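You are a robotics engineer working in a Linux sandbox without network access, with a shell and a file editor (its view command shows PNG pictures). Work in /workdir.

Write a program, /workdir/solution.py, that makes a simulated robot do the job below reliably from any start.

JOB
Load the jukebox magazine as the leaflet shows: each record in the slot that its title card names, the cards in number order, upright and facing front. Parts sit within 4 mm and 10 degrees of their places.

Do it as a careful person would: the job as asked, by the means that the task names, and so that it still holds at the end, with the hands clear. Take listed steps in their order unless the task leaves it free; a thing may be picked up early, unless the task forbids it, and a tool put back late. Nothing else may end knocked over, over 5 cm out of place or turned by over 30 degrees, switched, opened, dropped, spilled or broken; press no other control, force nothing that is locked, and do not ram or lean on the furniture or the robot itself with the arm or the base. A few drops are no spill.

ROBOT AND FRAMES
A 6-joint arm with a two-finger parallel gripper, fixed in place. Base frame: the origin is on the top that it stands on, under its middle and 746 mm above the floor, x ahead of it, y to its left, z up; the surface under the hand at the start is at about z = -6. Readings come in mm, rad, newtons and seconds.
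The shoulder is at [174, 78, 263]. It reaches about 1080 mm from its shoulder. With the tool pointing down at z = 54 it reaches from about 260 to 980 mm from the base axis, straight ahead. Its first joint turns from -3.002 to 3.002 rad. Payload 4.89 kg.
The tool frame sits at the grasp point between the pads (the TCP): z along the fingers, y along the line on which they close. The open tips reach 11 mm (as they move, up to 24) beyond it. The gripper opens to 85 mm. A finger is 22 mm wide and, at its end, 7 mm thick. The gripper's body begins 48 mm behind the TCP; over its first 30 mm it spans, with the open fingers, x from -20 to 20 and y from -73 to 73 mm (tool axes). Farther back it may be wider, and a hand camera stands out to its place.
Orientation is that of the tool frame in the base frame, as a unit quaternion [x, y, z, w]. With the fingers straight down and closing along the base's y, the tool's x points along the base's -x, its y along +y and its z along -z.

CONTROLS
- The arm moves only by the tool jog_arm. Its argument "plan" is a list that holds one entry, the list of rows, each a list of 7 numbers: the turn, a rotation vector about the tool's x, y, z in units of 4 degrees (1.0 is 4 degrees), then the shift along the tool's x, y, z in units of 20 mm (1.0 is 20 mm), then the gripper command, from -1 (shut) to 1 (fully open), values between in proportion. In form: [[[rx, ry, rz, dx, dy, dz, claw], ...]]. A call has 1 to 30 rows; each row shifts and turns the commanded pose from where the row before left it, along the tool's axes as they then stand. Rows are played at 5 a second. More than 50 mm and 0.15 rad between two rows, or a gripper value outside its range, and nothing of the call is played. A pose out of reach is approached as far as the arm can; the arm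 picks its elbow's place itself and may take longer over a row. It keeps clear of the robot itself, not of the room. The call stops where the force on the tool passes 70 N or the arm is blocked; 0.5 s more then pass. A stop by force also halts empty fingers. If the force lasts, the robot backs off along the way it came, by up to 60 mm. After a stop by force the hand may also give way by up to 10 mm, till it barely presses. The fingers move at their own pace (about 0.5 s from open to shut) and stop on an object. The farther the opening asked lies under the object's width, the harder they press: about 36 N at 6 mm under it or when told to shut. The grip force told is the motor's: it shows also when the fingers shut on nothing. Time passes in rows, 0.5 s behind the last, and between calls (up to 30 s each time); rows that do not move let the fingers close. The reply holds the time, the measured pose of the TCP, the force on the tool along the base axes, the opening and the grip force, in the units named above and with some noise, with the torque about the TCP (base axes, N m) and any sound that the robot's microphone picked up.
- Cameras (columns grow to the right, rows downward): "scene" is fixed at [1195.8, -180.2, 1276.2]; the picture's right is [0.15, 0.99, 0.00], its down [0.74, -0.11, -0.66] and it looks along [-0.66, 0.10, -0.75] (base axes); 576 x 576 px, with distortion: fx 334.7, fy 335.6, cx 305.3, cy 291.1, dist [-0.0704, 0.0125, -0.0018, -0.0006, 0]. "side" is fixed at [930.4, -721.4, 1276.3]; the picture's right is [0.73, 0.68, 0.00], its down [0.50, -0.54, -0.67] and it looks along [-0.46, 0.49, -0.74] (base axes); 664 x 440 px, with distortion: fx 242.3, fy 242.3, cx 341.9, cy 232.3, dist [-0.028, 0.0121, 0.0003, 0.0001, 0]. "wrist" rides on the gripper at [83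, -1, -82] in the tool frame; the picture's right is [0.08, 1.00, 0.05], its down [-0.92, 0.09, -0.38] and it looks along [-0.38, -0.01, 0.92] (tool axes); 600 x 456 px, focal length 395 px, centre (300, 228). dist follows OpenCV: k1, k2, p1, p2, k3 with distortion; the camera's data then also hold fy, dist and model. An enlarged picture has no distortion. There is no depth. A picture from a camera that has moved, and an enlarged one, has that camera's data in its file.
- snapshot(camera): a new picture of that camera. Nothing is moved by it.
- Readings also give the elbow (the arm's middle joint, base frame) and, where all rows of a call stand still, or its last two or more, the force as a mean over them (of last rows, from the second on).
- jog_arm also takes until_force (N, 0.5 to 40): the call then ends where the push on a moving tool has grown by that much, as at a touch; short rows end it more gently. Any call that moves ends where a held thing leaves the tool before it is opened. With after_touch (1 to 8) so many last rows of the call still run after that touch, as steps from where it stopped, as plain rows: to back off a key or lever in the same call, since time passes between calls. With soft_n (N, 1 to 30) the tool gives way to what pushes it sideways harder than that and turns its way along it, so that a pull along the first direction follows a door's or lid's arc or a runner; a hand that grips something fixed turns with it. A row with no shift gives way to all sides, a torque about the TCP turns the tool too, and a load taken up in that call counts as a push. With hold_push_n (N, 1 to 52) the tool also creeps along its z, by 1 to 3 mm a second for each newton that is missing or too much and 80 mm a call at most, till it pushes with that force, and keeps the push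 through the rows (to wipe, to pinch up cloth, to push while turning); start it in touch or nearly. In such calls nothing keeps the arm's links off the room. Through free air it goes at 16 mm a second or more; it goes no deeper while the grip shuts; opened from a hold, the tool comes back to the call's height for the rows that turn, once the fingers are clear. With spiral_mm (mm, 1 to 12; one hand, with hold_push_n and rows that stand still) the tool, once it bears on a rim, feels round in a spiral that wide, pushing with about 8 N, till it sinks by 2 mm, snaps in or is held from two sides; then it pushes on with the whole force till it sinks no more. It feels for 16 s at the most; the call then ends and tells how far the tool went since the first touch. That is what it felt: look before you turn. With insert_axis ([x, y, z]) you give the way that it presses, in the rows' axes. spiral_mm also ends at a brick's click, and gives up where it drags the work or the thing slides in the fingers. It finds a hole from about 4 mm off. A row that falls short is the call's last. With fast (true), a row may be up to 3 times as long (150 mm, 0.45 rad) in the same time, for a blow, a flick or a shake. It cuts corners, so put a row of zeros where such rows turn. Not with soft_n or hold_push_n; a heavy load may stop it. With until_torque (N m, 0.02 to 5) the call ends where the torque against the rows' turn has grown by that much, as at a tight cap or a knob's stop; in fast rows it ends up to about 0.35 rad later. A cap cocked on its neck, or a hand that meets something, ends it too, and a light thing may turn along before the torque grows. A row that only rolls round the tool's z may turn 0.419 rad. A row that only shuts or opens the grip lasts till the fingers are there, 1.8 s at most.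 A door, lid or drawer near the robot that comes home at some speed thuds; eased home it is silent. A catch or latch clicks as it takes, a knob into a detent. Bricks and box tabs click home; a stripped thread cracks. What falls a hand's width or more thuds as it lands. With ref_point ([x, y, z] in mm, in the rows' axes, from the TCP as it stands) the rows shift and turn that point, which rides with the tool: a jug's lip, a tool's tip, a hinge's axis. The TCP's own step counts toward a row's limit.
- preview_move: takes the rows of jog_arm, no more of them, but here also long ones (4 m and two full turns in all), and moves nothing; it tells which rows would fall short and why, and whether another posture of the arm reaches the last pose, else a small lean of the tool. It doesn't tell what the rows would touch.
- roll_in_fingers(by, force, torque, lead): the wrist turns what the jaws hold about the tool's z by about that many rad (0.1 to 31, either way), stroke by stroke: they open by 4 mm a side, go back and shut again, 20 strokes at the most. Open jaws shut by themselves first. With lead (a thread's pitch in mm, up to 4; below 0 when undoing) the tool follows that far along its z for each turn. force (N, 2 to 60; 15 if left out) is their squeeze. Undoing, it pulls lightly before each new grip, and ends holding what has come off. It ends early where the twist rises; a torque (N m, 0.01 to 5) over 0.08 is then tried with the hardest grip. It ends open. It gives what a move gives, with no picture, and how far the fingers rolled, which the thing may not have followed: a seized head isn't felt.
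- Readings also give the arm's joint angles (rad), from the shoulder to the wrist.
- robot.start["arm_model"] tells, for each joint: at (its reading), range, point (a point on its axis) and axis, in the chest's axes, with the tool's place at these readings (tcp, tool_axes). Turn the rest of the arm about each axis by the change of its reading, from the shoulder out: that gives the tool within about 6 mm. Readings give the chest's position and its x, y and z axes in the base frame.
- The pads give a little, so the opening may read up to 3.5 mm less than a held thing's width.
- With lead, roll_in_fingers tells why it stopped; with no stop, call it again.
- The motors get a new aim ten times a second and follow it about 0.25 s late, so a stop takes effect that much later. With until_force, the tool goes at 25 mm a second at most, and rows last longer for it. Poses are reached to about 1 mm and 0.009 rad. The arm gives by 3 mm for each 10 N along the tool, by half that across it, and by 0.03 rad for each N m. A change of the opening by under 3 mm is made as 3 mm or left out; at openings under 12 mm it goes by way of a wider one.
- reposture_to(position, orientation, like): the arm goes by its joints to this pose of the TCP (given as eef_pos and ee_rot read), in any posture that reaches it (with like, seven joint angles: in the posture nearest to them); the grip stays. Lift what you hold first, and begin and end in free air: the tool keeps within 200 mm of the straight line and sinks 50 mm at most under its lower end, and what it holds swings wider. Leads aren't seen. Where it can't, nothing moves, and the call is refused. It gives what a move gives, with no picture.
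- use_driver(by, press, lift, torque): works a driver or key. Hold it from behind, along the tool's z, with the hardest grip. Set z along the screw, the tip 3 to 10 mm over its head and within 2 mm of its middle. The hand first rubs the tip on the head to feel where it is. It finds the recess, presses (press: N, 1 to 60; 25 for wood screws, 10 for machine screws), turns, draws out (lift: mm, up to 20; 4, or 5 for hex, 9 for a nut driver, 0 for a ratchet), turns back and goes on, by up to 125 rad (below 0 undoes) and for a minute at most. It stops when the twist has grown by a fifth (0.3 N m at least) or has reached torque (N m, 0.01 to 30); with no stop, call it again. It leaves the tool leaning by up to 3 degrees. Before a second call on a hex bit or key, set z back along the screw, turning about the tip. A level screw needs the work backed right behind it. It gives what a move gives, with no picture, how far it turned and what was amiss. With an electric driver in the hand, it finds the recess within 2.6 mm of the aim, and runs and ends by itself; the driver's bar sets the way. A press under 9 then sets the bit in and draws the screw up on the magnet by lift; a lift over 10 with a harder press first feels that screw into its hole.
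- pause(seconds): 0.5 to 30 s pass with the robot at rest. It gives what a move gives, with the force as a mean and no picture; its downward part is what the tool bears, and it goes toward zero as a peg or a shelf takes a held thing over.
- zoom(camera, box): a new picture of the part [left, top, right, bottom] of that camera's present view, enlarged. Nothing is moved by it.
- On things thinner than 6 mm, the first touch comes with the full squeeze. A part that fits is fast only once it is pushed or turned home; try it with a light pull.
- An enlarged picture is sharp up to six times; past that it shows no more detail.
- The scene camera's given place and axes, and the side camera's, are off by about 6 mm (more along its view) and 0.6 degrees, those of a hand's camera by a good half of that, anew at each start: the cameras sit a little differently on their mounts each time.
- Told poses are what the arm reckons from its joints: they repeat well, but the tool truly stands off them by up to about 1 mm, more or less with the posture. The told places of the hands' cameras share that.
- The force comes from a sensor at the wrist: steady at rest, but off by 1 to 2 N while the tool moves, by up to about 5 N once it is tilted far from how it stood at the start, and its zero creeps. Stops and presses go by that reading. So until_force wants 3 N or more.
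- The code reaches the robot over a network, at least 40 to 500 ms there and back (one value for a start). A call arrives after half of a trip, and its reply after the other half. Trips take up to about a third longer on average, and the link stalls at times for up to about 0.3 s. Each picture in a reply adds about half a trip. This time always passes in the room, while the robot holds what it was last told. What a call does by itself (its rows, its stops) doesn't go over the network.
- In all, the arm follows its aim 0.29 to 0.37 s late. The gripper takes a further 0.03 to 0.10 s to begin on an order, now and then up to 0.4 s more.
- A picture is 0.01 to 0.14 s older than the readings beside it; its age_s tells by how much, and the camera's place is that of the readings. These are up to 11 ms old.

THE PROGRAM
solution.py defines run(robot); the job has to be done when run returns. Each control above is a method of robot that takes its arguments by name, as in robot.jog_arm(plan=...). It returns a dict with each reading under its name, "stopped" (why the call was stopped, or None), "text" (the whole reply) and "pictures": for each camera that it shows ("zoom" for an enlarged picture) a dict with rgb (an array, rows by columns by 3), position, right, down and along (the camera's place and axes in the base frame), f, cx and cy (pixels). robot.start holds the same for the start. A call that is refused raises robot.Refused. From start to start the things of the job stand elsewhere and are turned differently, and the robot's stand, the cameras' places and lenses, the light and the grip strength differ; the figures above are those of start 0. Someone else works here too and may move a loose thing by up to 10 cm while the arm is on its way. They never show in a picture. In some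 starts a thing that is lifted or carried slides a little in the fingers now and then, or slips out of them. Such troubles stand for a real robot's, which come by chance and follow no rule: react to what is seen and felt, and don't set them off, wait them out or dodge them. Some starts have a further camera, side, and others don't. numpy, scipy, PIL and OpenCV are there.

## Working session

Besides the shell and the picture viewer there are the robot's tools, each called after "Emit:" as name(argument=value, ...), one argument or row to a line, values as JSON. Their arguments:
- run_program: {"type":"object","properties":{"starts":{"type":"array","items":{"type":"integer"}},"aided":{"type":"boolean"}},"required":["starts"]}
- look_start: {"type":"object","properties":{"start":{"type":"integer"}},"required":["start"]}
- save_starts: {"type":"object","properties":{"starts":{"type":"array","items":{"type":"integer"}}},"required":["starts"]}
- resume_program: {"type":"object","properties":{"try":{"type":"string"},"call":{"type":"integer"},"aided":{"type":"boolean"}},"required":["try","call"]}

Start 0 reads:
clock: 0.0
eef_pos: [407.2, -267.1, 342.6]
ee_rot: [0.0, 1.0, -0.001, 0.001]
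contact_force: [0.0, 0.0, 0.0]
ft_torque: [0.0, 0.0, 0.0]
grip_width: 85.2
grip_force: 0.1
joint angles: [-0.967, -0.148, 0.0, 1.974, 1.827, 1.571, -0.967]
elbow: [30.0, 56.1, 682.9]
chest position: [0.1, 0.1, 263.0]
chest axes: [[1.0, 0.0, 0.0], [0.0, 1.0, 0.0], [0.0, 0.0, 1.0]]
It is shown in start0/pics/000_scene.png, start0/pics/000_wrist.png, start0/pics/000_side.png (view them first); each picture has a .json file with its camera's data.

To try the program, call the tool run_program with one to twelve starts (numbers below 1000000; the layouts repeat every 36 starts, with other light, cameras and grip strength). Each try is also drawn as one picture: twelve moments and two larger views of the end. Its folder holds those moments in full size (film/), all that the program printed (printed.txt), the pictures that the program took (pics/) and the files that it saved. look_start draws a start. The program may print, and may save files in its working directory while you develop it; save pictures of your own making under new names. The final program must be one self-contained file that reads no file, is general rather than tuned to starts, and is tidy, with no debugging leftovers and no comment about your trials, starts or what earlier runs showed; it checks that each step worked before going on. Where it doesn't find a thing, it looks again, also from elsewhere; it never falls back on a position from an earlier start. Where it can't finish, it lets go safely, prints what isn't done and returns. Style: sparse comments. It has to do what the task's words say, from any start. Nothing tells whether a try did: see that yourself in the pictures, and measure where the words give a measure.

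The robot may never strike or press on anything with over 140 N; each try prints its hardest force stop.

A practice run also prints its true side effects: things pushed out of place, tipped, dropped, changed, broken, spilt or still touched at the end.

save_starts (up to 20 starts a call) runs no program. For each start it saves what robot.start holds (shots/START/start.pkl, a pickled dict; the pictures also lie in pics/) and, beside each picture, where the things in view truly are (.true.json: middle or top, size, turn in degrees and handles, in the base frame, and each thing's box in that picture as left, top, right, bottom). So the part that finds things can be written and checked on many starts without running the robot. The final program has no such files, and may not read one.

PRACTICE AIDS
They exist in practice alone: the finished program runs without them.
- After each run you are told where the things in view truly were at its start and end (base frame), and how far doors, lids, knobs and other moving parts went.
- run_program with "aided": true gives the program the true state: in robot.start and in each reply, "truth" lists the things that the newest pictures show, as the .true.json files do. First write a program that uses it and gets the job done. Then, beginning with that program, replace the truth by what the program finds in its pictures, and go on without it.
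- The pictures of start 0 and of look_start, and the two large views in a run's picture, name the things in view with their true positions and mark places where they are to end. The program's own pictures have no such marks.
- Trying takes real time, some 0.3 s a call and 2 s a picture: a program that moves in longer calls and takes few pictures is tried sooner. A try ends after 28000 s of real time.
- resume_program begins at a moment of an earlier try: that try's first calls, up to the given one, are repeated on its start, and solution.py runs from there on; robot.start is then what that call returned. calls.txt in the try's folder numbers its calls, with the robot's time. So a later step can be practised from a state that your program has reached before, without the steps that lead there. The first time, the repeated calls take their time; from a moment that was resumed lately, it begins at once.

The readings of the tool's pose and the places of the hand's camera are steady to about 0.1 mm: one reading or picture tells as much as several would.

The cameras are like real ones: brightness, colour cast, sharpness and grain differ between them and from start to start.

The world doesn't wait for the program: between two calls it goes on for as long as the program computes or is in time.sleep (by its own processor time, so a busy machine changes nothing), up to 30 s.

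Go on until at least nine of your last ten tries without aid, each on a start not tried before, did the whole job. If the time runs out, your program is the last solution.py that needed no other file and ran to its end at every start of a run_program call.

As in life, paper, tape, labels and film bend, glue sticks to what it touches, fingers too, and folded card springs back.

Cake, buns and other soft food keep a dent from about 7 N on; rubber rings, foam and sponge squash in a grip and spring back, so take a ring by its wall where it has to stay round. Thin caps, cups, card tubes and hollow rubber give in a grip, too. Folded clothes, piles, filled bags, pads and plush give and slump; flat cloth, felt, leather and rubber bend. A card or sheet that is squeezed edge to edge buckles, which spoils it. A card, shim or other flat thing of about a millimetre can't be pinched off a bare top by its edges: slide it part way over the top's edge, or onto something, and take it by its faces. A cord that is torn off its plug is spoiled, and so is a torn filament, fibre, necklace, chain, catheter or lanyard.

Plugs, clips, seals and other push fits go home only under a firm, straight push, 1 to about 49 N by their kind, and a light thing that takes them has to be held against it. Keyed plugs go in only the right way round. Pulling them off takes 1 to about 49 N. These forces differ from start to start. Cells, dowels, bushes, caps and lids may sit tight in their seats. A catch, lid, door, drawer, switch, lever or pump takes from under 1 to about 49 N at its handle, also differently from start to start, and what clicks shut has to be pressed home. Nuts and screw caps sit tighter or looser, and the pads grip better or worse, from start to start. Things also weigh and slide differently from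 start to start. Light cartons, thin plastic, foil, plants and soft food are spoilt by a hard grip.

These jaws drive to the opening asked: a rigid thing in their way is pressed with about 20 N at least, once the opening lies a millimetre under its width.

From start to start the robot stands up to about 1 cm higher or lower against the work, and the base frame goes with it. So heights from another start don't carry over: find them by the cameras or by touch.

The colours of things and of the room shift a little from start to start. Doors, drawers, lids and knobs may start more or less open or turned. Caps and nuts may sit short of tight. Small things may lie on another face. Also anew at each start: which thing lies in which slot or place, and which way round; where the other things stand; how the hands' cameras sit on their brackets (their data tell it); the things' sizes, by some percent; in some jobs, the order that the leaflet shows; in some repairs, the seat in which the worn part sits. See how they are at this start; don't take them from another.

```bash
cd /workdir && ls -laR . | head -50 && cat start0/pics/*.json && nproc && free -g && python3 -c "import cv2, numpy, scipy, PIL; print(cv2.__version__, numpy.__version__, scipy.__version__, PIL.__version__)"
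```

```text
.:
total 16
drwxr-xr-x  4 agent agent 4096 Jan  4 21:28 .
drwxr-xr-x 22 root  root  4096 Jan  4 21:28 ..
drwxr-xr-x  2 agent agent 4096 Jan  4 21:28 pics
drwxr-xr-x  3 agent agent 4096 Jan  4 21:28 start0

./pics:
total 8
drwxr-xr-x 2 agent agent 4096 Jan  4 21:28 .
drwxr-xr-x 4 agent agent 4096 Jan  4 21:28 ..

./start0:
total 12
drwxr-xr-x 3 agent agent 4096 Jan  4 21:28 .
drwxr-xr-x 4 agent agent 4096 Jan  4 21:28 ..
drwxr-xr-x 2 agent agent 4096 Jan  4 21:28 pics

./start0/pics:
total 1356
drwxr-xr-x 2 agent agent   4096 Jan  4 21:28 .
drwxr-xr-x 3 agent agent   4096 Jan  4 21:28 ..
-rw-r--r-- 1 agent agent    276 Jan  1  1970 000_scene.json
-rw-r--r-- 1 agent agent 494546 Jan  1  1970 000_scene.png
-rw-r--r-- 1 agent agent    273 Jan  1  1970 000_side.json
-rw-r--r-- 1 agent agent 502066 Jan  1  1970 000_side.png
-rw-r--r-- 1 agent agent    196 Jan  1  1970 000_wrist.json
-rw-r--r-- 1 agent agent 368217 Jan  1  1970 000_wrist.png
{"position": [1195.8, -180.2, 1276.2], "right": [0.1452, 0.9894, 0.0], "down": [0.7401, -0.1086, -0.6637], "along": [-0.6567, 0.0964, -0.748], "f": 334.7, "cx": 305.3, "cy": 291.1, "fy": 335.6, "dist": [-0.0704, 0.0125, -0.0018, -0.0006, 0], "model": "radial", "age_s": 0.042}{"position": [930.4, -721.4, 1276.3], "right": [0.7313, 0.6821, 0.0], "down": [0.5035, -0.5398, -0.6746], "along": [-0.4601, 0.4933, -0.7382], "f": 242.3, "cx": 341.9, "cy": 232.3, "fy": 242.3, "dist": [-0.028, 0.0121, 0.0003, 0.0001, 0], "model": "radial", "age_s": 0.035}{"position": [323.1, -268.3, 424.1], "right": [-0.0833, 0.9953, -0.048], "down": [0.9204, 0.0953, 0.3792], "along": [0.3821, -0.0127, -0.924], "f": 394.7, "cx": 300.0, "cy": 228.0, "age_s": 0.048}2
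               total        used        free      shared  buff/cache   available
Mem:               3           0           3           0           0           3
Swap:              0           0           0
4.12.0 2.3.5 1.16.1 12.3.0
```

View /workdir/start0/pics/000_scene.png

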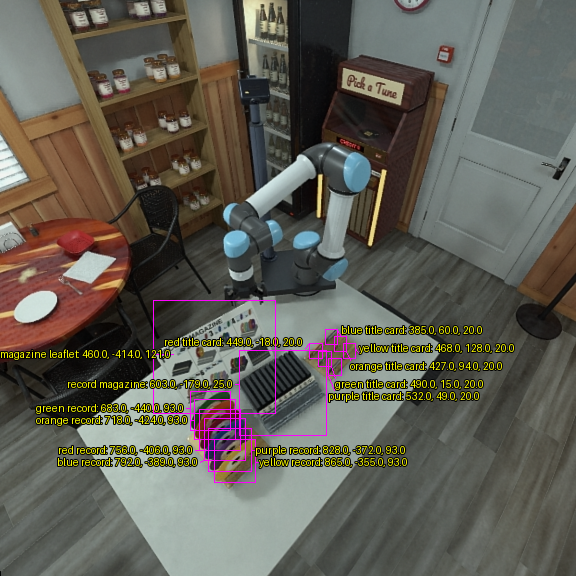

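View /workdir/start0/pics/000_wrist.png

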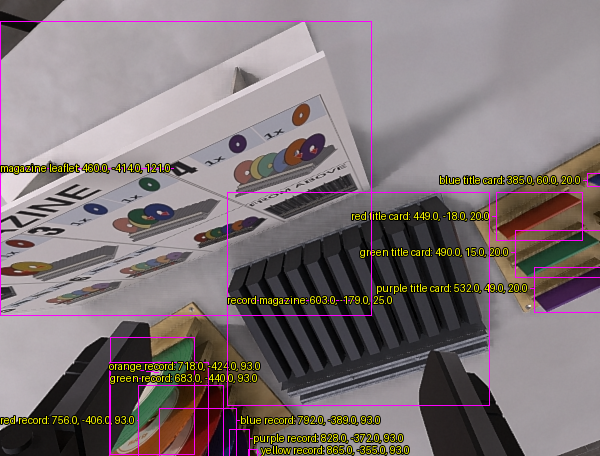

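View /workdir/start0/pics/000_side.png

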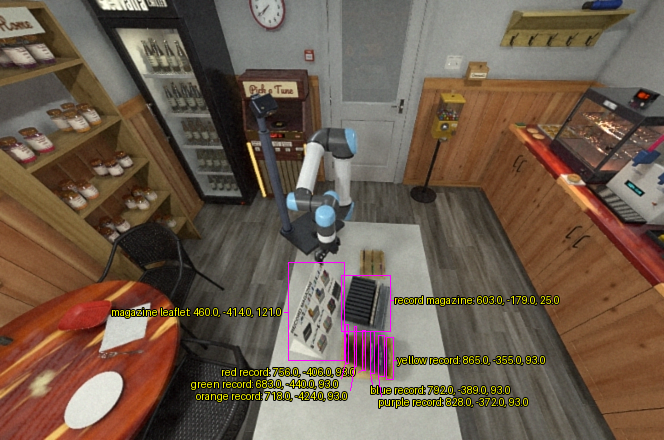

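Emit:
save_starts(
  starts=[0,1,2,3,4,5,6,7,8,9,10,11,12,13,14,15,16,17],
)

```text
shots/0: start.pkl, pics/000_scene.true.json, pics/000_wrist.true.json, pics/000_side.true.json
shots/1: start.pkl, pics/000_scene.true.json, pics/000_wrist.true.json, pics/000_side.true.json
shots/2: start.pkl, pics/000_scene.true.json, pics/000_wrist.true.json, pics/000_side.true.json
shots/3: start.pkl, pics/000_scene.true.json, pics/000_wrist.true.json, pics/000_side.true.json
shots/4: start.pkl, pics/000_scene.true.json, pics/000_wrist.true.json, pics/000_side.true.json
shots/5: start.pkl, pics/000_scene.true.json, pics/000_wrist.true.json, pics/000_side.true.json
shots/6: start.pkl, pics/000_scene.true.json, pics/000_wrist.true.json, pics/000_side.true.json
shots/7: start.pkl, pics/000_scene.true.json, pics/000_wrist.true.json, pics/000_side.true.json
shots/8: start.pkl, pics/000_scene.true.json, pics/000_wrist.true.json, pics/000_side.true.json
shots/9: start.pkl, pics/000_scene.true.json, pics/000_wrist.true.json, pics/000_side.true.json
shots/10: start.pkl, pics/000_scene.true.json, pics/000_wrist.true.json, pics/000_side.true.json
shots/11: start.pkl, pics/000_scene.true.json, pics/000_wrist.true.json, pics/000_side.true.json
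shots/12: start.pkl, pics/000_scene.true.json, pics/000_wrist.true.json, pics/000_side.true.json
shots/13: start.pkl, pics/000_scene.true.json, pics/000_wrist.true.json, pics/000_side.true.json
shots/14: start.pkl, pics/000_scene.true.json, pics/000_wrist.true.json, pics/000_side.true.json
shots/15: start.pkl, pics/000_scene.true.json, pics/000_wrist.true.json, pics/000_side.true.json
shots/16: start.pkl, pics/000_scene.true.json, pics/000_wrist.true.json, pics/000_side.true.json
shots/17: start.pkl, pics/000_scene.true.json, pics/000_wrist.true.json, pics/000_side.true.json
```

Emit:
look_start(
  start=1,
)

```text
clock: 0.0
eef_pos: [604.7, -204.1, 295.2]
ee_rot: [0.0, 1.0, 0.0, 0.0]
contact_force: [0.0, 0.0, 0.0]
ft_torque: [0.0, 0.0, 0.0]
grip_width: 85.2
grip_force: 0.0
joint angles: [-0.59, 0.236, 0.0, 1.698, 1.934, 1.571, -0.59]
elbow: [146.3, -49.1, 676.1]
chest position: [0.0, -0.1, 263.2]
chest axes: [[1.0, -0.0002, 0.0], [0.0002, 1.0, 0.0], [0.0, 0.0, 1.0]]
pictures: runs/002_start1/pics/000_scene.png, runs/002_start1/pics/000_wrist.png, runs/002_start1/pics/000_side.png
```

```bash
cd /workdir && cat shots/0/pics/000_scene.true.json; echo; cat shots/0/pics/000_wrist.true.json; echo; python3 -c "
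import pickle
d=pickle.load(open('shots/0/start.pkl','rb'))
for k,v in d.items():
    if k=='pictures':
        for c,p in v.items(): print(c,{a:(b if a!='rgb' else b.shape) for a,b in p.items()})
    else: print(k,repr(v))
"
```

```text
{"time_s": 0.0, "things": [{"name": "red record", "centre": [756.0, -406.0, 93.0], "size": [170.0, 170.0, 2.0], "yaw": 129.0, "tilt": 90, "foot_top_z": [8.0, 178.0], "box": [199, 409, 240, 450]}, {"name": "red title card", "centre": [449.0, -18.0, 20.0], "size": [78.0, 3.0, 37.0], "yaw": 129.0, "tilt": 0, "foot_top_z": [2.0, 39.0], "box": [309, 343, 322, 358]}, {"name": "yellow record", "centre": [865.0, -355.0, 93.0], "size": [170.0, 170.0, 2.0], "yaw": 129.0, "tilt": 90, "foot_top_z": [8.0, 178.0], "box": [214, 439, 255, 482]}, {"name": "yellow title card", "centre": [468.0, 128.0, 20.0], "size": [78.0, 3.0, 37.0], "yaw": 129.0, "tilt": 0, "foot_top_z": [2.0, 39.0], "box": [343, 343, 355, 358]}, {"name": "green record", "centre": [683.0, -440.0, 93.0], "size": [170.0, 170.0, 2.0], "yaw": 129.0, "tilt": 90, "foot_top_z": [8.0, 178.0], "box": [190, 391, 230, 430]}, {"name": "green title card", "centre": [490.0, 15.0, 20.0], "size": [78.0, 3.0, 37.0], "yaw": 129.0, "tilt": 0, "foot_top_z": [2.0, 39.0], "box": [318, 351, 331, 366]}, {"name": "blue record", "centre": [792.0, -389.0, 93.0], "size": [170.0, 170.0, 2.0], "yaw": 129.0, "tilt": 90, "foot_top_z": [8.0, 178.0], "box": [204, 418, 245, 460]}, {"name": "blue title card", "centre": [385.0, 60.0, 20.0], "size": [78.0, 3.0, 37.0], "yaw": 129.0, "tilt": 0, "foot_top_z": [2.0, 39.0], "box": [325, 329, 337, 344]}, {"name": "orange record", "centre": [718.0, -424.0, 93.0], "size": [170.0, 170.0, 2.0], "yaw": 129.0, "tilt": 89, "foot_top_z": [8.0, 178.0], "box": [194, 399, 235, 439]}, {"name":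 "orange title card", "centre": [427.0, 94.0, 20.0], "size": [78.0, 3.0, 37.0], "yaw": 129.0, "tilt": 0, "foot_top_z": [2.0, 39.0], "box": [334, 336, 346, 351]}, {"name": "purple record", "centre": [828.0, -372.0, 93.0], "size": [170.0, 170.0, 2.0], "yaw": 129.0, "tilt": 90, "foot_top_z": [8.0, 178.0], "box": [208, 428, 251, 471]}, {"name": "purple title card", "centre": [532.0, 49.0, 20.0], "size": [78.0, 3.0, 37.0], "yaw": 129.0, "tilt": 0, "foot_top_z": [2.0, 39.0], "box": [328, 358, 341, 375]}, {"name": "magazine leaflet", "centre": [460.0, -414.0, 121.0], "size": [401.0, 184.0, 253.0], "yaw": 119.0, "tilt": 0, "foot_top_z": [-6.0, 247.0], "box": [153, 300, 275, 413]}, {"name": "record magazine", "centre": [603.0, -179.0, 25.0], "size": [265.0, 229.0, 62.0], "yaw": 118.0, "tilt": 0, "foot_top_z": [-6.0, 56.0], "box": [239, 350, 326, 435]}]}
{"time_s": 0.0, "things": [{"name": "red record", "centre": [756.0, -406.0, 93.0], "size": [170.0, 170.0, 2.0], "yaw": 129.0, "tilt": 90, "foot_top_z": [8.0, 178.0], "box": [138, 385, 223, 456]}, {"name": "red title card", "centre": [449.0, -18.0, 20.0], "size": [78.0, 3.0, 37.0], "yaw": 129.0, "tilt": 0, "foot_top_z": [2.0, 39.0], "box": [496, 192, 582, 240]}, {"name": "yellow record", "centre": [865.0, -355.0, 93.0], "size": [170.0, 170.0, 2.0], "yaw": 129.0, "tilt": 90, "foot_top_z": [8.0, 178.0], "box": [248, 449, 257, 456]}, {"name": "yellow title card", "centre": [468.0, 128.0, 20.0], "size": [78.0, 3.0, 37.0], "yaw": 129.0, "tilt": 0, "foot_top_z": [2.0, 39.0]}, {"name": "green record", "centre": [683.0, -440.0, 93.0], "size": [170.0, 170.0, 2.0], "yaw": 129.0, "tilt": 90, "foot_top_z": [8.0, 178.0], "box": [110, 337, 194, 454]}, {"name": "green title card", "centre": [490.0, 15.0, 20.0], "size": [78.0, 3.0, 37.0], "yaw": 129.0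, "tilt": 0, "foot_top_z": [2.0, 39.0], "box": [515, 230, 600, 277]}, {"name": "blue record", "centre": [792.0, -389.0, 93.0], "size": [170.0, 170.0, 2.0], "yaw": 129.0, "tilt": 90, "foot_top_z": [8.0, 178.0], "box": [159, 408, 236, 456]}, {"name": "blue title card", "centre": [385.0, 60.0, 20.0], "size": [78.0, 3.0, 37.0], "yaw": 129.0, "tilt": 0, "foot_top_z": [2.0, 39.0], "box": [587, 173, 600, 186]}, {"name": "orange record", "centre": [718.0, -424.0, 93.0], "size": [170.0, 170.0, 2.0], "yaw": 129.0, "tilt": 89, "foot_top_z": [8.0, 178.0], "box": [109, 362, 208, 456]}, {"name": "orange title card", "centre": [427.0, 94.0, 20.0], "size": [78.0, 3.0, 37.0], "yaw": 129.0, "tilt": 0, "foot_top_z": [2.0, 39.0]}, {"name": "purple record", "centre": [828.0, -372.0, 93.0], "size": [170.0, 170.0, 2.0], "yaw": 129.0, "tilt": 90, "foot_top_z": [8.0, 178.0], "box": [229, 429, 249, 456]}, {"name": "purple title card", "centre": [532.0, 49.0, 20.0], "size": [78.0, 3.0, 37.0], "yaw": 129.0, "tilt": 0, "foot_top_z": [2.0, 39.0], "box": [534, 267, 600, 312]}, {"name": "magazine leaflet", "centre": [460.0, -414.0, 121.0], "size": [401.0, 184.0, 253.0], "yaw": 119.0, "tilt": 0, "foot_top_z": [-6.0, 247.0], "box": [0, 21, 371, 315]}, {"name": "record magazine", "centre": [603.0, -179.0, 25.0], "size": [265.0, 229.0, 62.0], "yaw": 118.0, "tilt": 0, "foot_top_z": [-6.0, 56.0], "box": [227, 192, 489, 405]}]}
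stopped None
text 'clock: 0.0\neef_pos: [407.2, -267.1, 342.6]\nee_rot: [0.0, 1.0, -0.001, 0.001]\ncontact_force: [0.0, 0.0, 0.0]\nft_torque: [0.0, 0.0, 0.0]\ngrip_width: 85.2\ngrip_force: 0.1\njoint angles: [-0.967, -0.148, 0.0, 1.974, 1.827, 1.571, -0.967]\nelbow: [30.0, 56.1, 682.9]\nchest position: [0.1, 0.1, 263.0]\nchest axes: [[1.0, 0.0, 0.0], [0.0, 1.0, 0.0], [0.0, 0.0, 1.0]]'
clock 0.0
eef_pos [407.2, -267.1, 342.6]
ee_rot [0.0, 1.0, -0.001, 0.001]
contact_force [0.0, 0.0, 0.0]
ft_torque [0.0, 0.0, 0.0]
grip_width 85.2
grip_force 0.1
joint angles [-0.967, -0.148, 0.0, 1.974, 1.827, 1.571, -0.967]
elbow [30.0, 56.1, 682.9]
chest position [0.1, 0.1, 263.0]
chest axes [[1.0, 0.0, 0.0], [0.0, 1.0, 0.0], [0.0, 0.0, 1.0]]
scene {'position': array([1195.8, -180.2, 1276.2]), 'right': array([0.1452, 0.9894, 0.    ]), 'down': array([ 0.7401, -0.1086, -0.6637]), 'along': array([-0.6567,  0.0964, -0.748 ]), 'f': 334.7, 'cx': 305.3, 'cy': 291.1, 'fy': 335.6, 'dist': array([-0.0704,  0.0125, -0.0018, -0.0006,  0.    ]), 'model': 'radial', 'age_s': 0.042, 'rgb': (576, 576, 3)}
wrist {'position': array([ 323.1, -268.3,  424.1]), 'right': array([-0.0833,  0.9953, -0.048 ]), 'down': array([0.9204, 0.0953, 0.3792]), 'along': array([ 0.3821, -0.0127, -0.924 ]), 'f': 394.7, 'cx': 300.0, 'cy': 228.0, 'age_s': 0.048, 'rgb': (456, 600, 3)}
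side {'position': array([ 930.4, -721.4, 1276.3]), 'right': array([0.7313, 0.6821, 0.    ]), 'down': array([ 0.5035, -0.5398, -0.6746]), 'along': array([-0.4601,  0.4933, -0.7382]), 'f': 242.3, 'cx': 341.9, 'cy': 232.3, 'fy': 242.3, 'dist': array([-0.028 ,  0.0121,  0.0003,  0.0001,  0.    ]), 'model': 'radial', 'age_s': 0.035, 'rgb': (440, 664, 3)}
arm_model {'at': [-0.96709, -0.14853, 0.0, 1.97414, 1.82736, 1.57062, -0.96621], 'range': [[-2.96706, 2.96706], [-1.65806, 1.95477], [0.0, 0.0], [0.03491, 2.86234], [-1.15192, 4.76475], [-2.96706, 2.96706], [-3.05433, 3.05433]], 'point': [[60.0, 0.0, 0.0], [173.6, 78.3, 0.0], [173.6, 78.3, 0.0], [30.1, 55.7, 420.4], [245.4, -256.5, 321.6], [350.0, -184.4, 321.6], [406.8, -266.9, 221.7]], 'axis': [[0.0, 0.0, 1.0], [0.8232, 0.5677, 0.0], [0.0, 0.0, 0.0], [0.8232, 0.5677, 0.0], [-0.8232, -0.5677, 0.0], [-0.5677, 0.8232, -0.0017], [0.0011, -0.0013, -1.0]], 'slides': [False, False, False, False, False, False, False], 'tcp': [407.0, -267.1, 79.7], 'tool_axes': [[-1.0, 0.0008, -0.0011], [0.0008, 1.0, -0.0013], [0.0011, -0.0013, -1.0]]}
```

View /workdir/runs/002_start1/pics/000_scene.png

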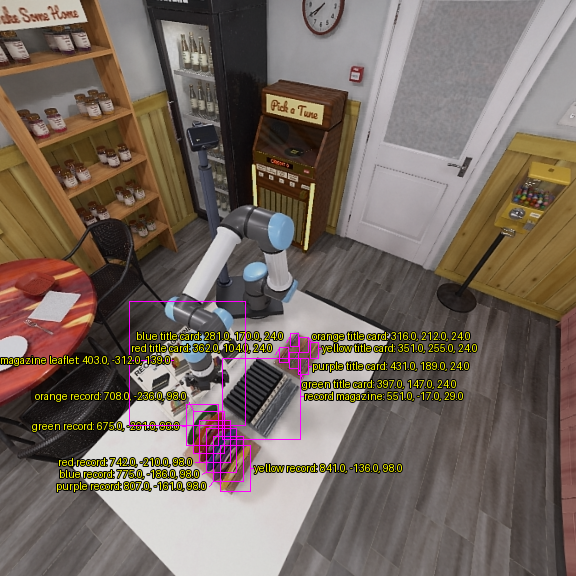

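View /workdir/runs/002_start1/pics/000_wrist.png

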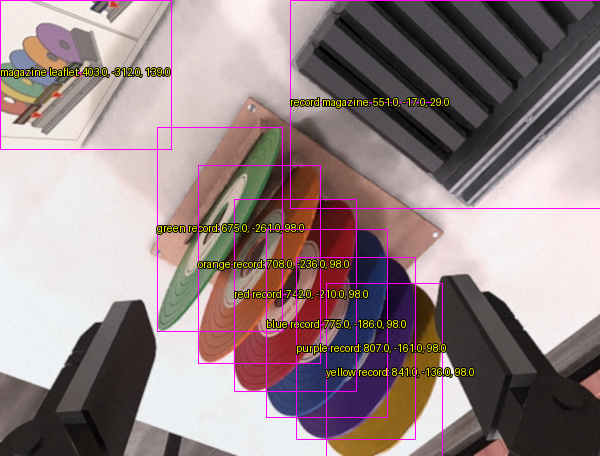

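Emit:
save_starts(
  starts=[18,19,20,21,22,23,24,25,26,27,28,29,30,31,32,33,34,35],
)

```text
shots/18: start.pkl, pics/000_scene.true.json, pics/000_wrist.true.json, pics/000_side.true.json
shots/19: start.pkl, pics/000_scene.true.json, pics/000_wrist.true.json, pics/000_side.true.json
shots/20: start.pkl, pics/000_scene.true.json, pics/000_wrist.true.json, pics/000_side.true.json
shots/21: start.pkl, pics/000_scene.true.json, pics/000_wrist.true.json, pics/000_side.true.json
shots/22: start.pkl, pics/000_scene.true.json, pics/000_wrist.true.json, pics/000_side.true.json
shots/23: start.pkl, pics/000_scene.true.json, pics/000_wrist.true.json, pics/000_side.true.json
shots/24: start.pkl, pics/000_scene.true.json, pics/000_wrist.true.json, pics/000_side.true.json
shots/25: start.pkl, pics/000_scene.true.json, pics/000_wrist.true.json, pics/000_side.true.json
shots/26: start.pkl, pics/000_scene.true.json, pics/000_wrist.true.json, pics/000_side.true.json
shots/27: start.pkl, pics/000_scene.true.json, pics/000_wrist.true.json, pics/000_side.true.json
shots/28: start.pkl, pics/000_scene.true.json, pics/000_wrist.true.json, pics/000_side.true.json
shots/29: start.pkl, pics/000_scene.true.json, pics/000_wrist.true.json, pics/000_side.true.json
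shots/30: start.pkl, pics/000_scene.true.json, pics/000_wrist.true.json, pics/000_side.true.json
shots/31: start.pkl, pics/000_scene.true.json, pics/000_wrist.true.json, pics/000_side.true.json
shots/32: start.pkl, pics/000_scene.true.json, pics/000_wrist.true.json, pics/000_side.true.json
shots/33: start.pkl, pics/000_scene.true.json, pics/000_wrist.true.json, pics/000_side.true.json
shots/34: start.pkl, pics/000_scene.true.json, pics/000_wrist.true.json, pics/000_side.true.json
shots/35: start.pkl, pics/000_scene.true.json, pics/000_wrist.true.json, pics/000_side.true.json
```

```bash
cd /workdir && mkdir -p dev && cat > dev/tab.py <<'E'
import json,pickle,glob,numpy as np
for s in range(36):
    T={}
    for f in glob.glob(f'shots/{s}/pics/*.true.json'):
        for t in json.load(open(f))['things']: T[t['name']]=t
    d=pickle.load(open(f'shots/{s}/start.pkl','rb'))
    m=T['record magazine'];l=T['magazine leaflet']
    a=np.radians(m['yaw']);R=np.array([[np.cos(a),np.sin(a)],[-np.sin(a),np.cos(a)]])
    loc=lambda t:(R@(np.array(t['centre'][:2])-m['centre'][:2])).round().astype(int).tolist()
    print(s,list(d['pictures']),'eef',d['eef_pos'],'scene',d['pictures']['scene']['position'],d['pictures']['scene']['f'],d['pictures']['scene']['rgb'].shape,d['pictures']['wrist']['f'],d['pictures']['wrist']['rgb'].shape)
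    print('   mag',m['centre'],m['size'],m['yaw'],m['foot_top_z'],'leaf',loc(l),l['size'],l['yaw'])
    print('   rec',[(n[0],loc(t),t['yaw']) for n,t in T.items() if n.endswith('record')],T['red record']['size'],T['red record']['foot_top_z'])
    print('   card',[(n[0],loc(t),t['yaw']) for n,t in T.items() if n.endswith('card')],[ (t['size'],t['foot_top_z']) for n,t in T.items() if n.endswith('card')][:1])
    print('   other',[n for n in T if not n.endswith(('record','card','leaflet','magazine'))])
E
python3 dev/tab.py
```

```text
0 ['scene', 'wrist', 'side'] eef [407.2, -267.1, 342.6] scene [1195.8 -180.2 1276.2] 334.7 (576, 576, 3) 394.7 (456, 600, 3)
   mag [603.0, -179.0, 25.0] [265.0, 229.0, 62.0] 118.0 [-6.0, 56.0] leaf [-140, 237] [401.0, 184.0, 253.0] 119.0
   rec [('r', [-272, -29], 129.0), ('y', [-278, -149], 129.0), ('g', [-268, 52], 129.0), ('b', [-274, -68], 129.0), ('o', [-270, 13], 129.0), ('p', [-276, -108], 129.0)] [170.0, 170.0, 2.0] [8.0, 178.0]
   card [('r', [214, 60], 129.0), ('y', [334, -25], 129.0), ('g', [224, 9], 129.0), ('b', [313, 80], 129.0), ('o', [324, 27], 129.0), ('p', [235, -44], 129.0)] [([78.0, 3.0, 37.0], [2.0, 39.0])]
   other []
1 ['scene', 'wrist', 'side'] eef [604.7, -204.1, 295.2] scene [1066.   -28.3 1320.5] 298.4 (576, 576, 3) 408.8 (456, 600, 3)
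   mag [551.0, -17.0, 29.0] [272.0, 235.0, 64.0] 139.0 [-3.0, 61.0] leaf [-82, 320] [451.0, 207.0, 285.0] 136.0
   rec [('r', [-271, 20], 141.0), ('y', [-297, -100], 141.0), ('g', [-254, 103], 141.0), ('b', [-280, -19], 141.0), ('o', [-262, 62], 141.0), ('p', [-288, -59], 141.0)] [174.0, 174.0, 2.0] [11.0, 186.0]
   card [('r', [222, 33], 141.0), ('y', [329, -74], 141.0), ('g', [224, -23], 141.0), ('b', [326, 36], 141.0), ('o', [328, -19], 141.0), ('p', [226, -77], 141.0)] [([80.0, 3.0, 38.0], [5.0, 43.0])]
   other []Traceback (most recent call last):
  File "/workdir/dev/tab.py", line 7, in <module>
    m=T['record magazine'];l=T['magazine leaflet']
                             ~^^^^^^^^^^^^^^^^^^^^
KeyError: 'magazine leaflet'
```

```bash
cd /workdir && sed -i "s/l=T\['magazine leaflet'\]/l=T.get('magazine leaflet',dict(centre=m['centre'],size=None,yaw=None))/" dev/tab.py && python3 dev/tab.py | grep -v other
```

```text
0 ['scene', 'wrist', 'side'] eef [407.2, -267.1, 342.6] scene [1195.8 -180.2 1276.2] 334.7 (576, 576, 3) 394.7 (456, 600, 3)
   mag [603.0, -179.0, 25.0] [265.0, 229.0, 62.0] 118.0 [-6.0, 56.0] leaf [-140, 237] [401.0, 184.0, 253.0] 119.0
   rec [('r', [-272, -29], 129.0), ('y', [-278, -149], 129.0), ('g', [-268, 52], 129.0), ('b', [-274, -68], 129.0), ('o', [-270, 13], 129.0), ('p', [-276, -108], 129.0)] [170.0, 170.0, 2.0] [8.0, 178.0]
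   card [('r', [214, 60], 129.0), ('y', [334, -25], 129.0), ('g', [224, 9], 129.0), ('b', [313, 80], 129.0), ('o', [324, 27], 129.0), ('p', [235, -44], 129.0)] [([78.0, 3.0, 37.0], [2.0, 39.0])]
1 ['scene', 'wrist', 'side'] eef [604.7, -204.1, 295.2] scene [1066.   -28.3 1320.5] 298.4 (576, 576, 3) 408.8 (456, 600, 3)
   mag [551.0, -17.0, 29.0] [272.0, 235.0, 64.0] 139.0 [-3.0, 61.0] leaf [-82, 320] [451.0, 207.0, 285.0] 136.0
   rec [('r', [-271, 20], 141.0), ('y', [-297, -100], 141.0), ('g', [-254, 103], 141.0), ('b', [-280, -19], 141.0), ('o', [-262, 62], 141.0), ('p', [-288, -59], 141.0)] [174.0, 174.0, 2.0] [11.0, 186.0]
   card [('r', [222, 33], 141.0), ('y', [329, -74], 141.0), ('g', [224, -23], 141.0), ('b', [326, 36], 141.0), ('o', [328, -19], 141.0), ('p', [226, -77], 141.0)] [([80.0, 3.0, 38.0], [5.0, 43.0])]
2 ['scene', 'wrist', 'side'] eef [434.7, -435.7, 364.2] scene [ -317.3 -1143.5  1349.3] 290.7 (576, 576, 3) 388.1 (456, 600, 3)
   mag [314.0, -554.0, 29.0] [292.0, 252.0, 69.0] 83.0 [-6.0, 63.0] leaf [0, 0] None None
   rec [('r', [-268, -6], 90.0), ('y', [-286, -138], 90.0), ('g', [-257, 82], 90.0), ('b', [-274, -50], 90.0), ('o', [-263, 37], 90.0), ('p', [-280, -93], 90.0)] [187.0, 187.0, 2.0] [10.0, 197.0]
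   card [('r', [218, 47], 90.0), ('y', [341, -57], 90.0), ('g', [224, -12], 90.0), ('b', [328, 59], 90.0), ('o', [335, 2], 90.0), ('p', [231, -70], 90.0)] [([86.0, 3.0, 41.0], [3.0, 44.0])]
3 ['scene', 'wrist', 'side'] eef [415.4, -451.3, 295.4] scene [   20.6 -1064.3  1344.4] 305.9 (576, 576, 3) 381.1 (456, 600, 3)
   mag [327.0, -493.0, 28.0] [292.0, 252.0, 69.0] 80.0 [-6.0, 63.0] leaf [0, 0] None None
   rec [('r', [-267, 3], 85.0), ('y', [-287, -129], 85.0), ('g', [-254, 90], 85.0), ('b', [-273, -41], 85.0), ('o', [-281, -85], -95.0), ('p', [-260, 47], -95.0)] [187.0, 187.0, 2.0] [9.0, 197.0]
   card [('r', [221, 45], 85.0), ('y', [342, -63], 85.0), ('g', [226, -14], 85.0), ('b', [331, 55], 85.0), ('o', [337, -4], 85.0), ('p', [231, -73], 85.0)] [([86.0, 3.0, 41.0], [3.0, 43.0])]
4 ['scene', 'wrist', 'side'] eef [479.7, 17.4, 320.8] scene [1172.9  211.  1261.6] 366.1 (576, 576, 3) 357.3 (456, 600, 3)
   mag [576.0, -135.0, 24.0] [272.0, 235.0, 64.0] 127.0 [-8.0, 56.0] leaf [-90, 247] [406.0, 186.0, 256.0] 135.0
   rec [('r', [-273, 5], 133.0), ('y', [-289, -119], 133.0), ('g', [-261, 87], 133.0), ('b', [-278, -36], 133.0), ('o', [-267, 46], 133.0), ('p', [-283, -77], 133.0)] [174.0, 174.0, 2.0] [6.0, 181.0]
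   card [('r', [218, 55], 133.0), ('y', [334, -42], 133.0), ('g', [224, 0], 133.0), ('b', [321, 66], 133.0), ('o', [328, 11], 133.0), ('p', [230, -55], 133.0)] [([80.0, 3.0, 38.0], [0.0, 38.0])]Traceback (most recent call last):
  File "/workdir/dev/tab.py", line 7, in <module>
    m=T['record magazine'];l=T.get('magazine leaflet',dict(centre=m['centre'],size=None,yaw=None))
      ~^^^^^^^^^^^^^^^^^^^
KeyError: 'record magazine'
```

```bash
cd /workdir && cat > dev/tab.py <<'E'
import json,pickle,glob,numpy as np
for s in range(36):
    T={}
    for f in glob.glob(f'shots/{s}/pics/*.true.json'):
        for t in json.load(open(f))['things']: T[t['name']]=t
    d=pickle.load(open(f'shots/{s}/start.pkl','rb'))
    print(s,list(d['pictures']),'eef',d['eef_pos'],'scene',d['pictures']['scene']['position'],d['pictures']['scene']['f'],d['pictures']['wrist']['f'])
    if 'record magazine' not in T: print('   ',list(T)); continue
    m=T['record magazine'];l=T.get('magazine leaflet',dict(centre=m['centre'],size=None,yaw=None))
    a=np.radians(m['yaw']);R=np.array([[np.cos(a),np.sin(a)],[-np.sin(a),np.cos(a)]])
    loc=lambda t:(R@(np.array(t['centre'][:2])-m['centre'][:2])).round().astype(int).tolist()
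    print('   mag',m['centre'],m['size'],m['yaw'],m['foot_top_z'],'leaf',loc(l),l['size'],l['yaw'])
    print('   rec',' '.join(f"{n[0]}{loc(t)}{t['yaw']:.0f}" for n,t in T.items() if n.endswith('record')),[ (t['size'][0],t['foot_top_z']) for n,t in T.items() if n.endswith('record')][:1])
    print('   card',' '.join(f"{n[0]}{loc(t)}{t['yaw']:.0f}" for n,t in T.items() if n.endswith('card')),[ (t['size'],t['foot_top_z']) for n,t in T.items() if n.endswith('card')][:1])
E
python3 dev/tab.py | tail -n +21
```

```text
5 ['scene', 'wrist', 'side'] eef [434.0, 276.5, 366.4] scene [1122.3  107.6 1342.8] 322.4 395.0
    ['red record', 'red title card', 'yellow record', 'yellow title card', 'green record', 'green title card', 'blue record', 'blue title card', 'orange record', 'orange title card', 'purple record', 'purple title card']
6 ['scene', 'wrist', 'side'] eef [492.4, -27.9, 316.3] scene [1091.5   50.6 1334.3] 320.5 382.7
   mag [525.0, -89.0, 30.0] [285.0, 246.0, 67.0] 130.0 [-3.0, 64.0] leaf [-20, 258] [402.0, 184.0, 254.0] 127.0
   rec r[-270, 28]130 y[-302, -98]130 g[-249, 111]130 b[-280, -15]130 o[-259, 70]130 p[-290, -57]130 [(183.0, [12.0, 195.0])]
   card r[220, 23]130 y[330, -93]130 g[220, -35]130 b[330, 22]130 o[330, -35]130 p[220, -92]130 [([84.0, 3.0, 40.0], [5.0, 45.0])]
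7 ['scene', 'wrist', 'side'] eef [367.0, -237.3, 358.8] scene [1122.2 -228.1 1350.7] 331.8 401.7
   mag [613.0, -158.0, 31.0] [271.0, 234.0, 64.0] 119.0 [-1.0, 63.0] leaf [-20, 302] [419.0, 192.0, 265.0] 126.0
   rec r[-274, -41]133 y[-274, -166]133 g[-274, 40]133 b[-274, -84]133 o[-274, -1]133 p[-274, -125]133 [(174.0, [13.0, 187.0])]
   card r[206, 72]133 y[333, -10]133 g[219, 18]133 b[306, 97]133 o[320, 43]133 p[232, -35]133 [([80.0, 3.0, 38.0], [7.0, 45.0])]
8 ['scene', 'wrist', 'side'] eef [415.9, -171.3, 356.3] scene [1669.8  379.3  788.3] 643.6 348.4
    ['red record', 'red title card', 'yellow record', 'yellow title card', 'green record', 'green title card', 'blue record', 'blue title card', 'orange record', 'orange title card', 'purple record', 'purple title card', 'magazine leaflet']
9 ['scene', 'wrist', 'side'] eef [455.3, 261.8, 267.7] scene [1161.5  133.7 1345.7] 329.9 377.4
    ['red record', 'red title card', 'yellow record', 'yellow title card', 'green record', 'green title card', 'blue record', 'blue title card', 'orange record', 'orange title card', 'purple record', 'purple title card']
10 ['scene', 'wrist', 'side'] eef [215.1, -537.7, 269.4] scene [ 856.  -878.7 1203.8] 343.0 336.8
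   mag [345.0, -479.0, 32.0] [274.0, 236.0, 64.0] 93.0 [0.0, 64.0] leaf [27, 276] [443.0, 203.0, 280.0] 80.0
   rec r[-289, 9]-91 y[-315, -71]89 g[-250, 126]89 b[-276, 49]-91 o[-263, 87]89 p[-302, -30]89 [(175.0, [14.0, 189.0])]
   card r[216, 7]89 y[312, -111]89 g[211, -48]89 b[319, -1]89 o[316, -56]89 p[207, -103]89 [([80.0, 3.0, 38.0], [8.0, 46.0])]
11 ['scene', 'wrist', 'side'] eef [424.2, -247.1, 344.1] scene [  944.5 -1014.5   761.5] 464.6 335.3
   mag [351.0, -490.0, 31.0] [291.0, 251.0, 68.0] 87.0 [-3.0, 65.0] leaf [0, 0] None None
   rec r[-269, -11]96 y[-280, -144]96 g[-261, 76]96 b[-272, -56]96 o[-265, 33]96 p[-276, -100]96 [(186.0, [12.0, 198.0])]
   card r[215, 64]96 y[343, -33]96 g[224, 7]96 b[324, 82]96 o[333, 24]96 p[233, -52]96 [([85.0, 3.0, 41.0], [5.0, 46.0])]
12 ['scene', 'wrist', 'side'] eef [378.1, -253.5, 347.7] scene [1049.6 -888.3  906.9] 427.8 342.6
   mag [366.0, -477.0, 34.0] [291.0, 252.0, 69.0] 93.0 [0.0, 68.0] leaf [0, 0] None None
   rec r[-273, 11]94 y[-253, 98]-86 g[-303, -117]-86 b[-283, -31]94 o[-262, 56]94 p[-293, -75]94 [(187.0, [15.0, 202.0])]
   card r[216, 18]94 y[329, -98]94 g[217, -41]94 b[327, 20]94 o[328, -39]94 p[218, -101]94 [([86.0, 3.0, 41.0], [8.0, 49.0])]
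13 ['scene', 'wrist', 'side'] eef [421.8, -482.5, 352.4] scene [ -260.1 -1185.3  1324. ] 342.3 333.1
   mag [314.0, -555.0, 25.0] [255.0, 221.0, 60.0] 101.0 [-5.0, 55.0] leaf [0, 0] None None
   rec r[-258, 80]89 y[-307, -25]89 g[-224, 149]89 b[-273, 45]89 o[-240, 115]89 p[-290, 11]89 [(164.0, [8.0, 172.0])]
   card r[228, -28]89 y[302, -148]89 g[217, -79]89 b[323, -47]89 o[313, -99]89 p[206, -129]89 [([75.0, 3.0, 36.0], [2.0, 38.0])]
14 ['scene', 'wrist', 'side'] eef [481.7, 78.9, 337.6] scene [1169.3 -234.2 1275.4] 351.8 389.0
   mag [604.0, -205.0, 27.0] [293.0, 253.0, 69.0] 120.0 [-7.0, 61.0] leaf [0, 0] None None
   rec r[-268, 0]128 y[-281, -132]128 g[-259, 88]128 b[-271, -44]128 o[-263, 43]128 p[-277, -87]128 [(188.0, [8.0, 196.0])]
   card r[217, 66]128 y[344, -36]128 g[225, 8]128 b[328, 82]128 o[336, 23]128 p[233, -52]128 [([86.0, 3.0, 41.0], [1.0, 42.0])]
15 ['scene', 'wrist', 'side'] eef [412.7, -145.1, 290.3] scene [1299.8    5.   848.2] 410.0 344.0
   mag [525.0, -81.0, 30.0] [282.0, 244.0, 66.0] 139.0 [-3.0, 64.0] leaf [-22, 328] [411.0, 189.0, 260.0] 142.0
   rec r[-270, 28]139 y[-302, -97]139 g[-248, 110]139 b[-280, -13]139 o[-259, 69]139 p[-291, -54]139 [(181.0, [12.0, 193.0])]
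   card r[221, 21]139 y[328, -94]139 g[221, -36]139 b[330, 20]139 o[328, -36]139 p[221, -93]139 [([83.0, 3.0, 39.0], [6.0, 45.0])]
16 ['scene', 'wrist', 'side'] eef [487.3, -29.6, 342.6] scene [1096.9  -69.7 1418.5] 326.9 408.2
   mag [588.0, -227.0, 29.0] [278.0, 241.0, 66.0] 128.0 [-4.0, 62.0] leaf [114, 253] [445.0, 204.0, 281.0] 129.0
   rec r[-271, 25]128 y[-301, -97]128 g[-250, 108]128 b[-280, -16]128 o[-260, 66]128 p[-291, -57]128 [(178.0, [11.0, 189.0])]
   card r[222, 22]128 y[328, -90]128 g[221, -33]128 b[328, 23]128 o[328, -33]128 p[222, -90]128 [([82.0, 3.0, 39.0], [4.0, 43.0])]
17 ['scene', 'wrist', 'side'] eef [510.6, -193.6, 365.6] scene [1012.7   55.8 1428.4] 309.5 370.5
   mag [526.0, -95.0, 30.0] [258.0, 222.0, 61.0] 133.0 [0.0, 60.0] leaf [-45, 292] [427.0, 196.0, 270.0] 134.0
   rec r[-269, 36]130 y[-303, -76]130 g[-244, 110]130 b[-280, -1]130 o[-257, 74]130 p[-292, -38]130 [(165.0, [13.0, 178.0])]
   card r[226, 1]130 y[319, -108]130 g[223, -51]130 b[325, -5]130 o[322, -57]130 p[221, -103]130 [([76.0, 3.0, 36.0], [7.0, 43.0])]
18 ['scene', 'wrist', 'side'] eef [417.9, 196.0, 342.1] scene [1982.2  -97.8 1257.4] 630.3 375.7
   mag [595.0, -48.0, 23.0] [265.0, 229.0, 62.0] 114.0 [-8.0, 54.0] leaf [0, 0] None None
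   rec r[-251, -85]140 y[-226, -204]140 g[-269, -6]140 b[-244, -125]140 o[-261, -45]140 p[-236, -163]140 [(170.0, [6.0, 175.0])]
   card r[195, 126]140 y[333, 75]140 g[219, 79]140 b[286, 171]140 o[310, 123]140 p[242, 30]140 [([78.0, 3.0, 37.0], [0.0, 37.0])]
19 ['scene', 'wrist', 'side'] eef [438.4, 301.0, 273.8] scene [1293.4  195.2  854.8] 405.2 394.1
    ['red record', 'red title card', 'yellow record', 'yellow title card', 'green record', 'green title card', 'blue record', 'blue title card', 'orange record', 'orange title card', 'purple record', 'purple title card']
20 ['scene', 'wrist', 'side'] eef [532.3, 204.4, 354.0] scene [1180.    49.2 1248. ] 325.1 389.6
   mag [594.0, -34.0, 22.0] [266.0, 230.0, 63.0] 136.0 [-9.0, 54.0] leaf [0, 0] None None
   rec r[-272, -2]140 y[-292, -122]140 g[-258, 77]140 b[-279, -41]140 o[-265, 38]140 p[-285, -82]140 [(170.0, [5.0, 176.0])]
   card r[223, 29]140 y[331, -71]140 g[226, -25]140 b[324, 36]140 o[327, -18]140 p[230, -78]140 [([78.0, 3.0, 37.0], [-1.0, 36.0])]
21 ['scene', 'wrist', 'side'] eef [396.3, 222.9, 291.4] scene [1461.9   44.2  767.4] 406.6 372.9
    ['red record', 'red title card', 'yellow record', 'yellow title card', 'green record', 'green title card', 'blue record', 'blue title card', 'orange record', 'orange title card', 'purple record', 'purple title card']
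22 ['scene', 'wrist', 'side'] eef [466.8, -110.7, 361.7] scene [  586.6 -1310.9   674.9] 462.2 389.7
    ['red record', 'red title card', 'yellow record', 'yellow title card', 'green record', 'green title card', 'blue record', 'blue title card', 'orange record', 'orange title card', 'purple record', 'purple title card']
23 ['scene', 'wrist', 'side'] eef [403.5, 201.6, 324.3] scene [1238.    -3.7 1222.9] 368.1 382.9
    ['red record', 'red title card', 'yellow record', 'yellow title card', 'green record', 'green title card', 'blue record', 'blue title card', 'orange record', 'orange title card', 'purple record', 'purple title card']
24 ['scene', 'wrist', 'side'] eef [392.6, -254.7, 350.0] scene [1254.2  354.6  837.5] 420.6 334.9
   mag [498.0, -13.0, 28.0] [271.0, 234.0, 64.0] 135.0 [-3.0, 60.0] leaf [-115, 293] [413.0, 189.0, 261.0] 144.0
   rec r[-260, -4]141 y[-277, -127]141 g[-249, 76]141 b[-266, -47]141 o[-255, 35]141 p[-272, -86]141 [(174.0, [11.0, 185.0])]
   card r[231, 42]141 y[346, -56]141 g[236, -13]141 b[334, 53]141 o[339, -1]141 p[243, -67]141 [([80.0, 3.0, 38.0], [5.0, 42.0])]
25 ['scene', 'wrist', 'side'] eef [609.2, 190.1, 259.4] scene [1110.5   47.  1389.1] 306.8 331.3
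    ['red record', 'red title card', 'yellow record', 'yellow title card', 'green record', 'green title card', 'blue record', 'blue title card', 'orange record', 'orange title card', 'purple record', 'purple title card']
26 ['scene', 'wrist', 'side'] eef [329.8, -347.4, 282.0] scene [1171.3  -41.3 1225.4] 368.7 333.2
   mag [540.0, -239.0, 28.0] [254.0, 219.0, 60.0] 124.0 [-2.0, 58.0] leaf [43, 270] [422.0, 194.0, 267.0] 135.0
   rec r[-265, 0]129 y[-283, -113]129 g[-253, 76]129 b[-271, -37]129 o[-259, 38]129 p[-276, -75]129 [(163.0, [11.0, 174.0])]
   card r[231, 37]129 y[337, -57]129 g[235, -14]129 b[328, 46]129 o[332, -5]129 p[240, -65]129 [([75.0, 3.0, 35.0], [5.0, 41.0])]
27 ['scene', 'wrist', 'side'] eef [375.0, 377.9, 286.0] scene [ 647.4 1126.8 1154.9] 367.1 337.0
   mag [544.0, 339.0, 23.0] [268.0, 231.0, 63.0] 172.0 [-9.0, 54.0] leaf [-16, 288] [406.0, 186.0, 256.0] -172.0
   rec r[-260, -8]-180 y[-273, -129]-180 g[-252, 73]-180 b[-264, -49]-180 o[-256, 32]-180 p[-268, -90]-180 [(172.0, [5.0, 177.0])]
   card r[229, 57]-180 y[346, -35]-180 g[238, 4]-180 b[331, 72]-180 o[339, 18]-180 p[245, -50]-180 [([79.0, 3.0, 37.0], [-1.0, 37.0])]
28 ['scene', 'wrist', 'side'] eef [-27.0, -541.7, 323.2] scene [ 999.5 -836.  1135.4] 370.4 334.0
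   mag [281.0, -568.0, 26.0] [278.0, 240.0, 65.0] 86.0 [-7.0, 58.0] leaf [-20, 298] [400.0, 183.0, 253.0] 89.0
   rec r[-270, 27]86 y[-301, -95]86 g[-248, 109]86 b[-280, -14]86 o[-259, 68]86 p[-291, -54]86 [(178.0, [8.0, 186.0])]
   card r[222, 21]86 y[327, -93]86 g[222, -36]86 b[328, 20]86 o[328, -37]86 p[221, -92]86 [([82.0, 3.0, 39.0], [1.0, 40.0])]
29 ['scene', 'wrist', 'side'] eef [518.0, -145.4, 300.5] scene [1249.1 -144.2 1142.3] 348.4 394.3
   mag [600.0, -158.0, 30.0] [290.0, 251.0, 68.0] 128.0 [-4.0, 64.0] leaf [-26, 295] [413.0, 189.0, 261.0] 143.0
   rec r[-268, -1]134 y[-287, -131]134 g[-256, 86]134 b[-275, -44]134 o[-262, 43]134 p[-281, -88]134 [(186.0, [11.0, 197.0])]
   card r[218, 50]134 y[341, -54]134 g[224, -9]134 b[328, 62]134 o[334, 4]134 p[231, -67]134 [([85.0, 3.0, 41.0], [4.0, 45.0])]
30 ['scene', 'wrist', 'side'] eef [312.8, -429.1, 306.4] scene [ 602.3 -864.7 1412.9] 285.1 404.8
   mag [333.0, -502.0, 28.0] [277.0, 239.0, 65.0] 94.0 [-4.0, 61.0] leaf [12, 327] [403.0, 185.0, 255.0] 91.0
   rec r[-270, 17]94 y[-302, -105]94 g[-249, 99]94 b[-280, -24]94 o[-260, 58]94 p[-291, -65]94 [(178.0, [10.0, 188.0])]
   card r[222, 9]94 y[327, -104]94 g[221, -47]94 b[327, 8]94 o[327, -48]94 p[221, -103]94 [([81.0, 3.0, 39.0], [4.0, 43.0])]
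31 ['scene', 'wrist', 'side'] eef [603.1, 102.0, 325.4] scene [1437.   -35.9  681.8] 399.5 345.5
    ['red record', 'red title card', 'yellow record', 'yellow title card', 'green record', 'green title card', 'blue record', 'blue title card', 'orange record', 'orange title card', 'purple record', 'purple title card']
32 ['scene', 'wrist', 'side'] eef [-108.4, -768.5, 270.9] scene [ 964.5 -729.8 1252.2] 323.3 382.2
    ['red record', 'red title card', 'yellow record', 'yellow title card', 'green record', 'green title card', 'blue record', 'blue title card', 'orange record', 'orange title card', 'purple record', 'purple title card', 'magazine leaflet']
33 ['scene', 'wrist', 'side'] eef [364.7, -449.6, 336.1] scene [1051.4   -8.  1388.7] 294.1 332.7
    ['red record', 'red title card', 'yellow record', 'yellow title card', 'green record', 'green title card', 'blue record', 'blue title card', 'orange record', 'orange title card', 'purple record', 'purple title card', 'magazine leaflet']
34 ['scene', 'wrist', 'side'] eef [354.0, -248.9, 339.9] scene [  791.2 -1163.9   830.8] 402.6 387.4
   mag [370.0, -531.0, 28.0] [252.0, 218.0, 59.0] 96.0 [-2.0, 58.0] leaf [0, 0] None None
   rec r[-263, 38]94 y[-252, 76]94 g[-242, 112]94 b[-274, 3]94 o[-296, -71]94 p[-285, -34]94 [(162.0, [12.0, 173.0])]
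   card r[233, 10]94 y[325, -95]94 g[231, -40]94 b[329, 6]94 o[327, -44]94 p[229, -91]94 [([74.0, 3.0, 35.0], [6.0, 41.0])]
35 ['scene', 'wrist', 'side'] eef [455.9, -94.3, 292.1] scene [ 950.2 -764.5 1203.8] 359.1 399.4
    ['red record', 'red title card', 'yellow record', 'yellow title card', 'green record', 'green title card', 'blue record', 'blue title card', 'orange record', 'orange title card', 'purple record', 'purple title card']
```

```bash
cd /workdir && cat > dev/mont.py <<'E'
import sys,cv2,numpy as np
def mont(ims,cols,out,scale=1.0,labels=None):
    h=max(i.shape[0] for i in ims);w=max(i.shape[1] for i in ims)
    rows=(len(ims)+cols-1)//cols
    M=np.zeros((rows*h,cols*w,3),np.uint8)
    for k,i in enumerate(ims):
        if i.ndim==2:i=cv2.cvtColor(i,cv2.COLOR_GRAY2BGR)
        i=i.copy()
        if labels is not None: cv2.putText(i,str(labels[k]),(3,int(16/scale)),0,0.5/scale,(0,255,255),max(1,int(1/scale)))
        M[k//cols*h:k//cols*h+i.shape[0],k%cols*w:k%cols*w+i.shape[1]]=i
    if scale!=1: M=cv2.resize(M,None,fx=scale,fy=scale,interpolation=cv2.INTER_AREA if scale<1 else cv2.INTER_CUBIC)
    cv2.imwrite(out,M)
if __name__=='__main__':
    out,cols,scale=sys.argv[1],int(sys.argv[2]),float(sys.argv[3])
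    fs=sys.argv[4:]
    mont([cv2.imread(f) for f in fs],cols,out,scale,['/'.join(f.split('/')[-3::2]) for f in fs])
E
python3 dev/mont.py dev/m1.png 4 0.75 $(for i in 0 1 2 3 4 5 6 7 8 9 10 11; do echo shots/$i/pics/000_scene.png; done); python3 dev/mont.py dev/m2.png 4 0.75 $(for i in 0 1 2 3 4 5 6 7 8 9 10 11 12 13 14 15; do echo shots/$i/pics/000_wrist.png; done)
```

```text
(no output)
```

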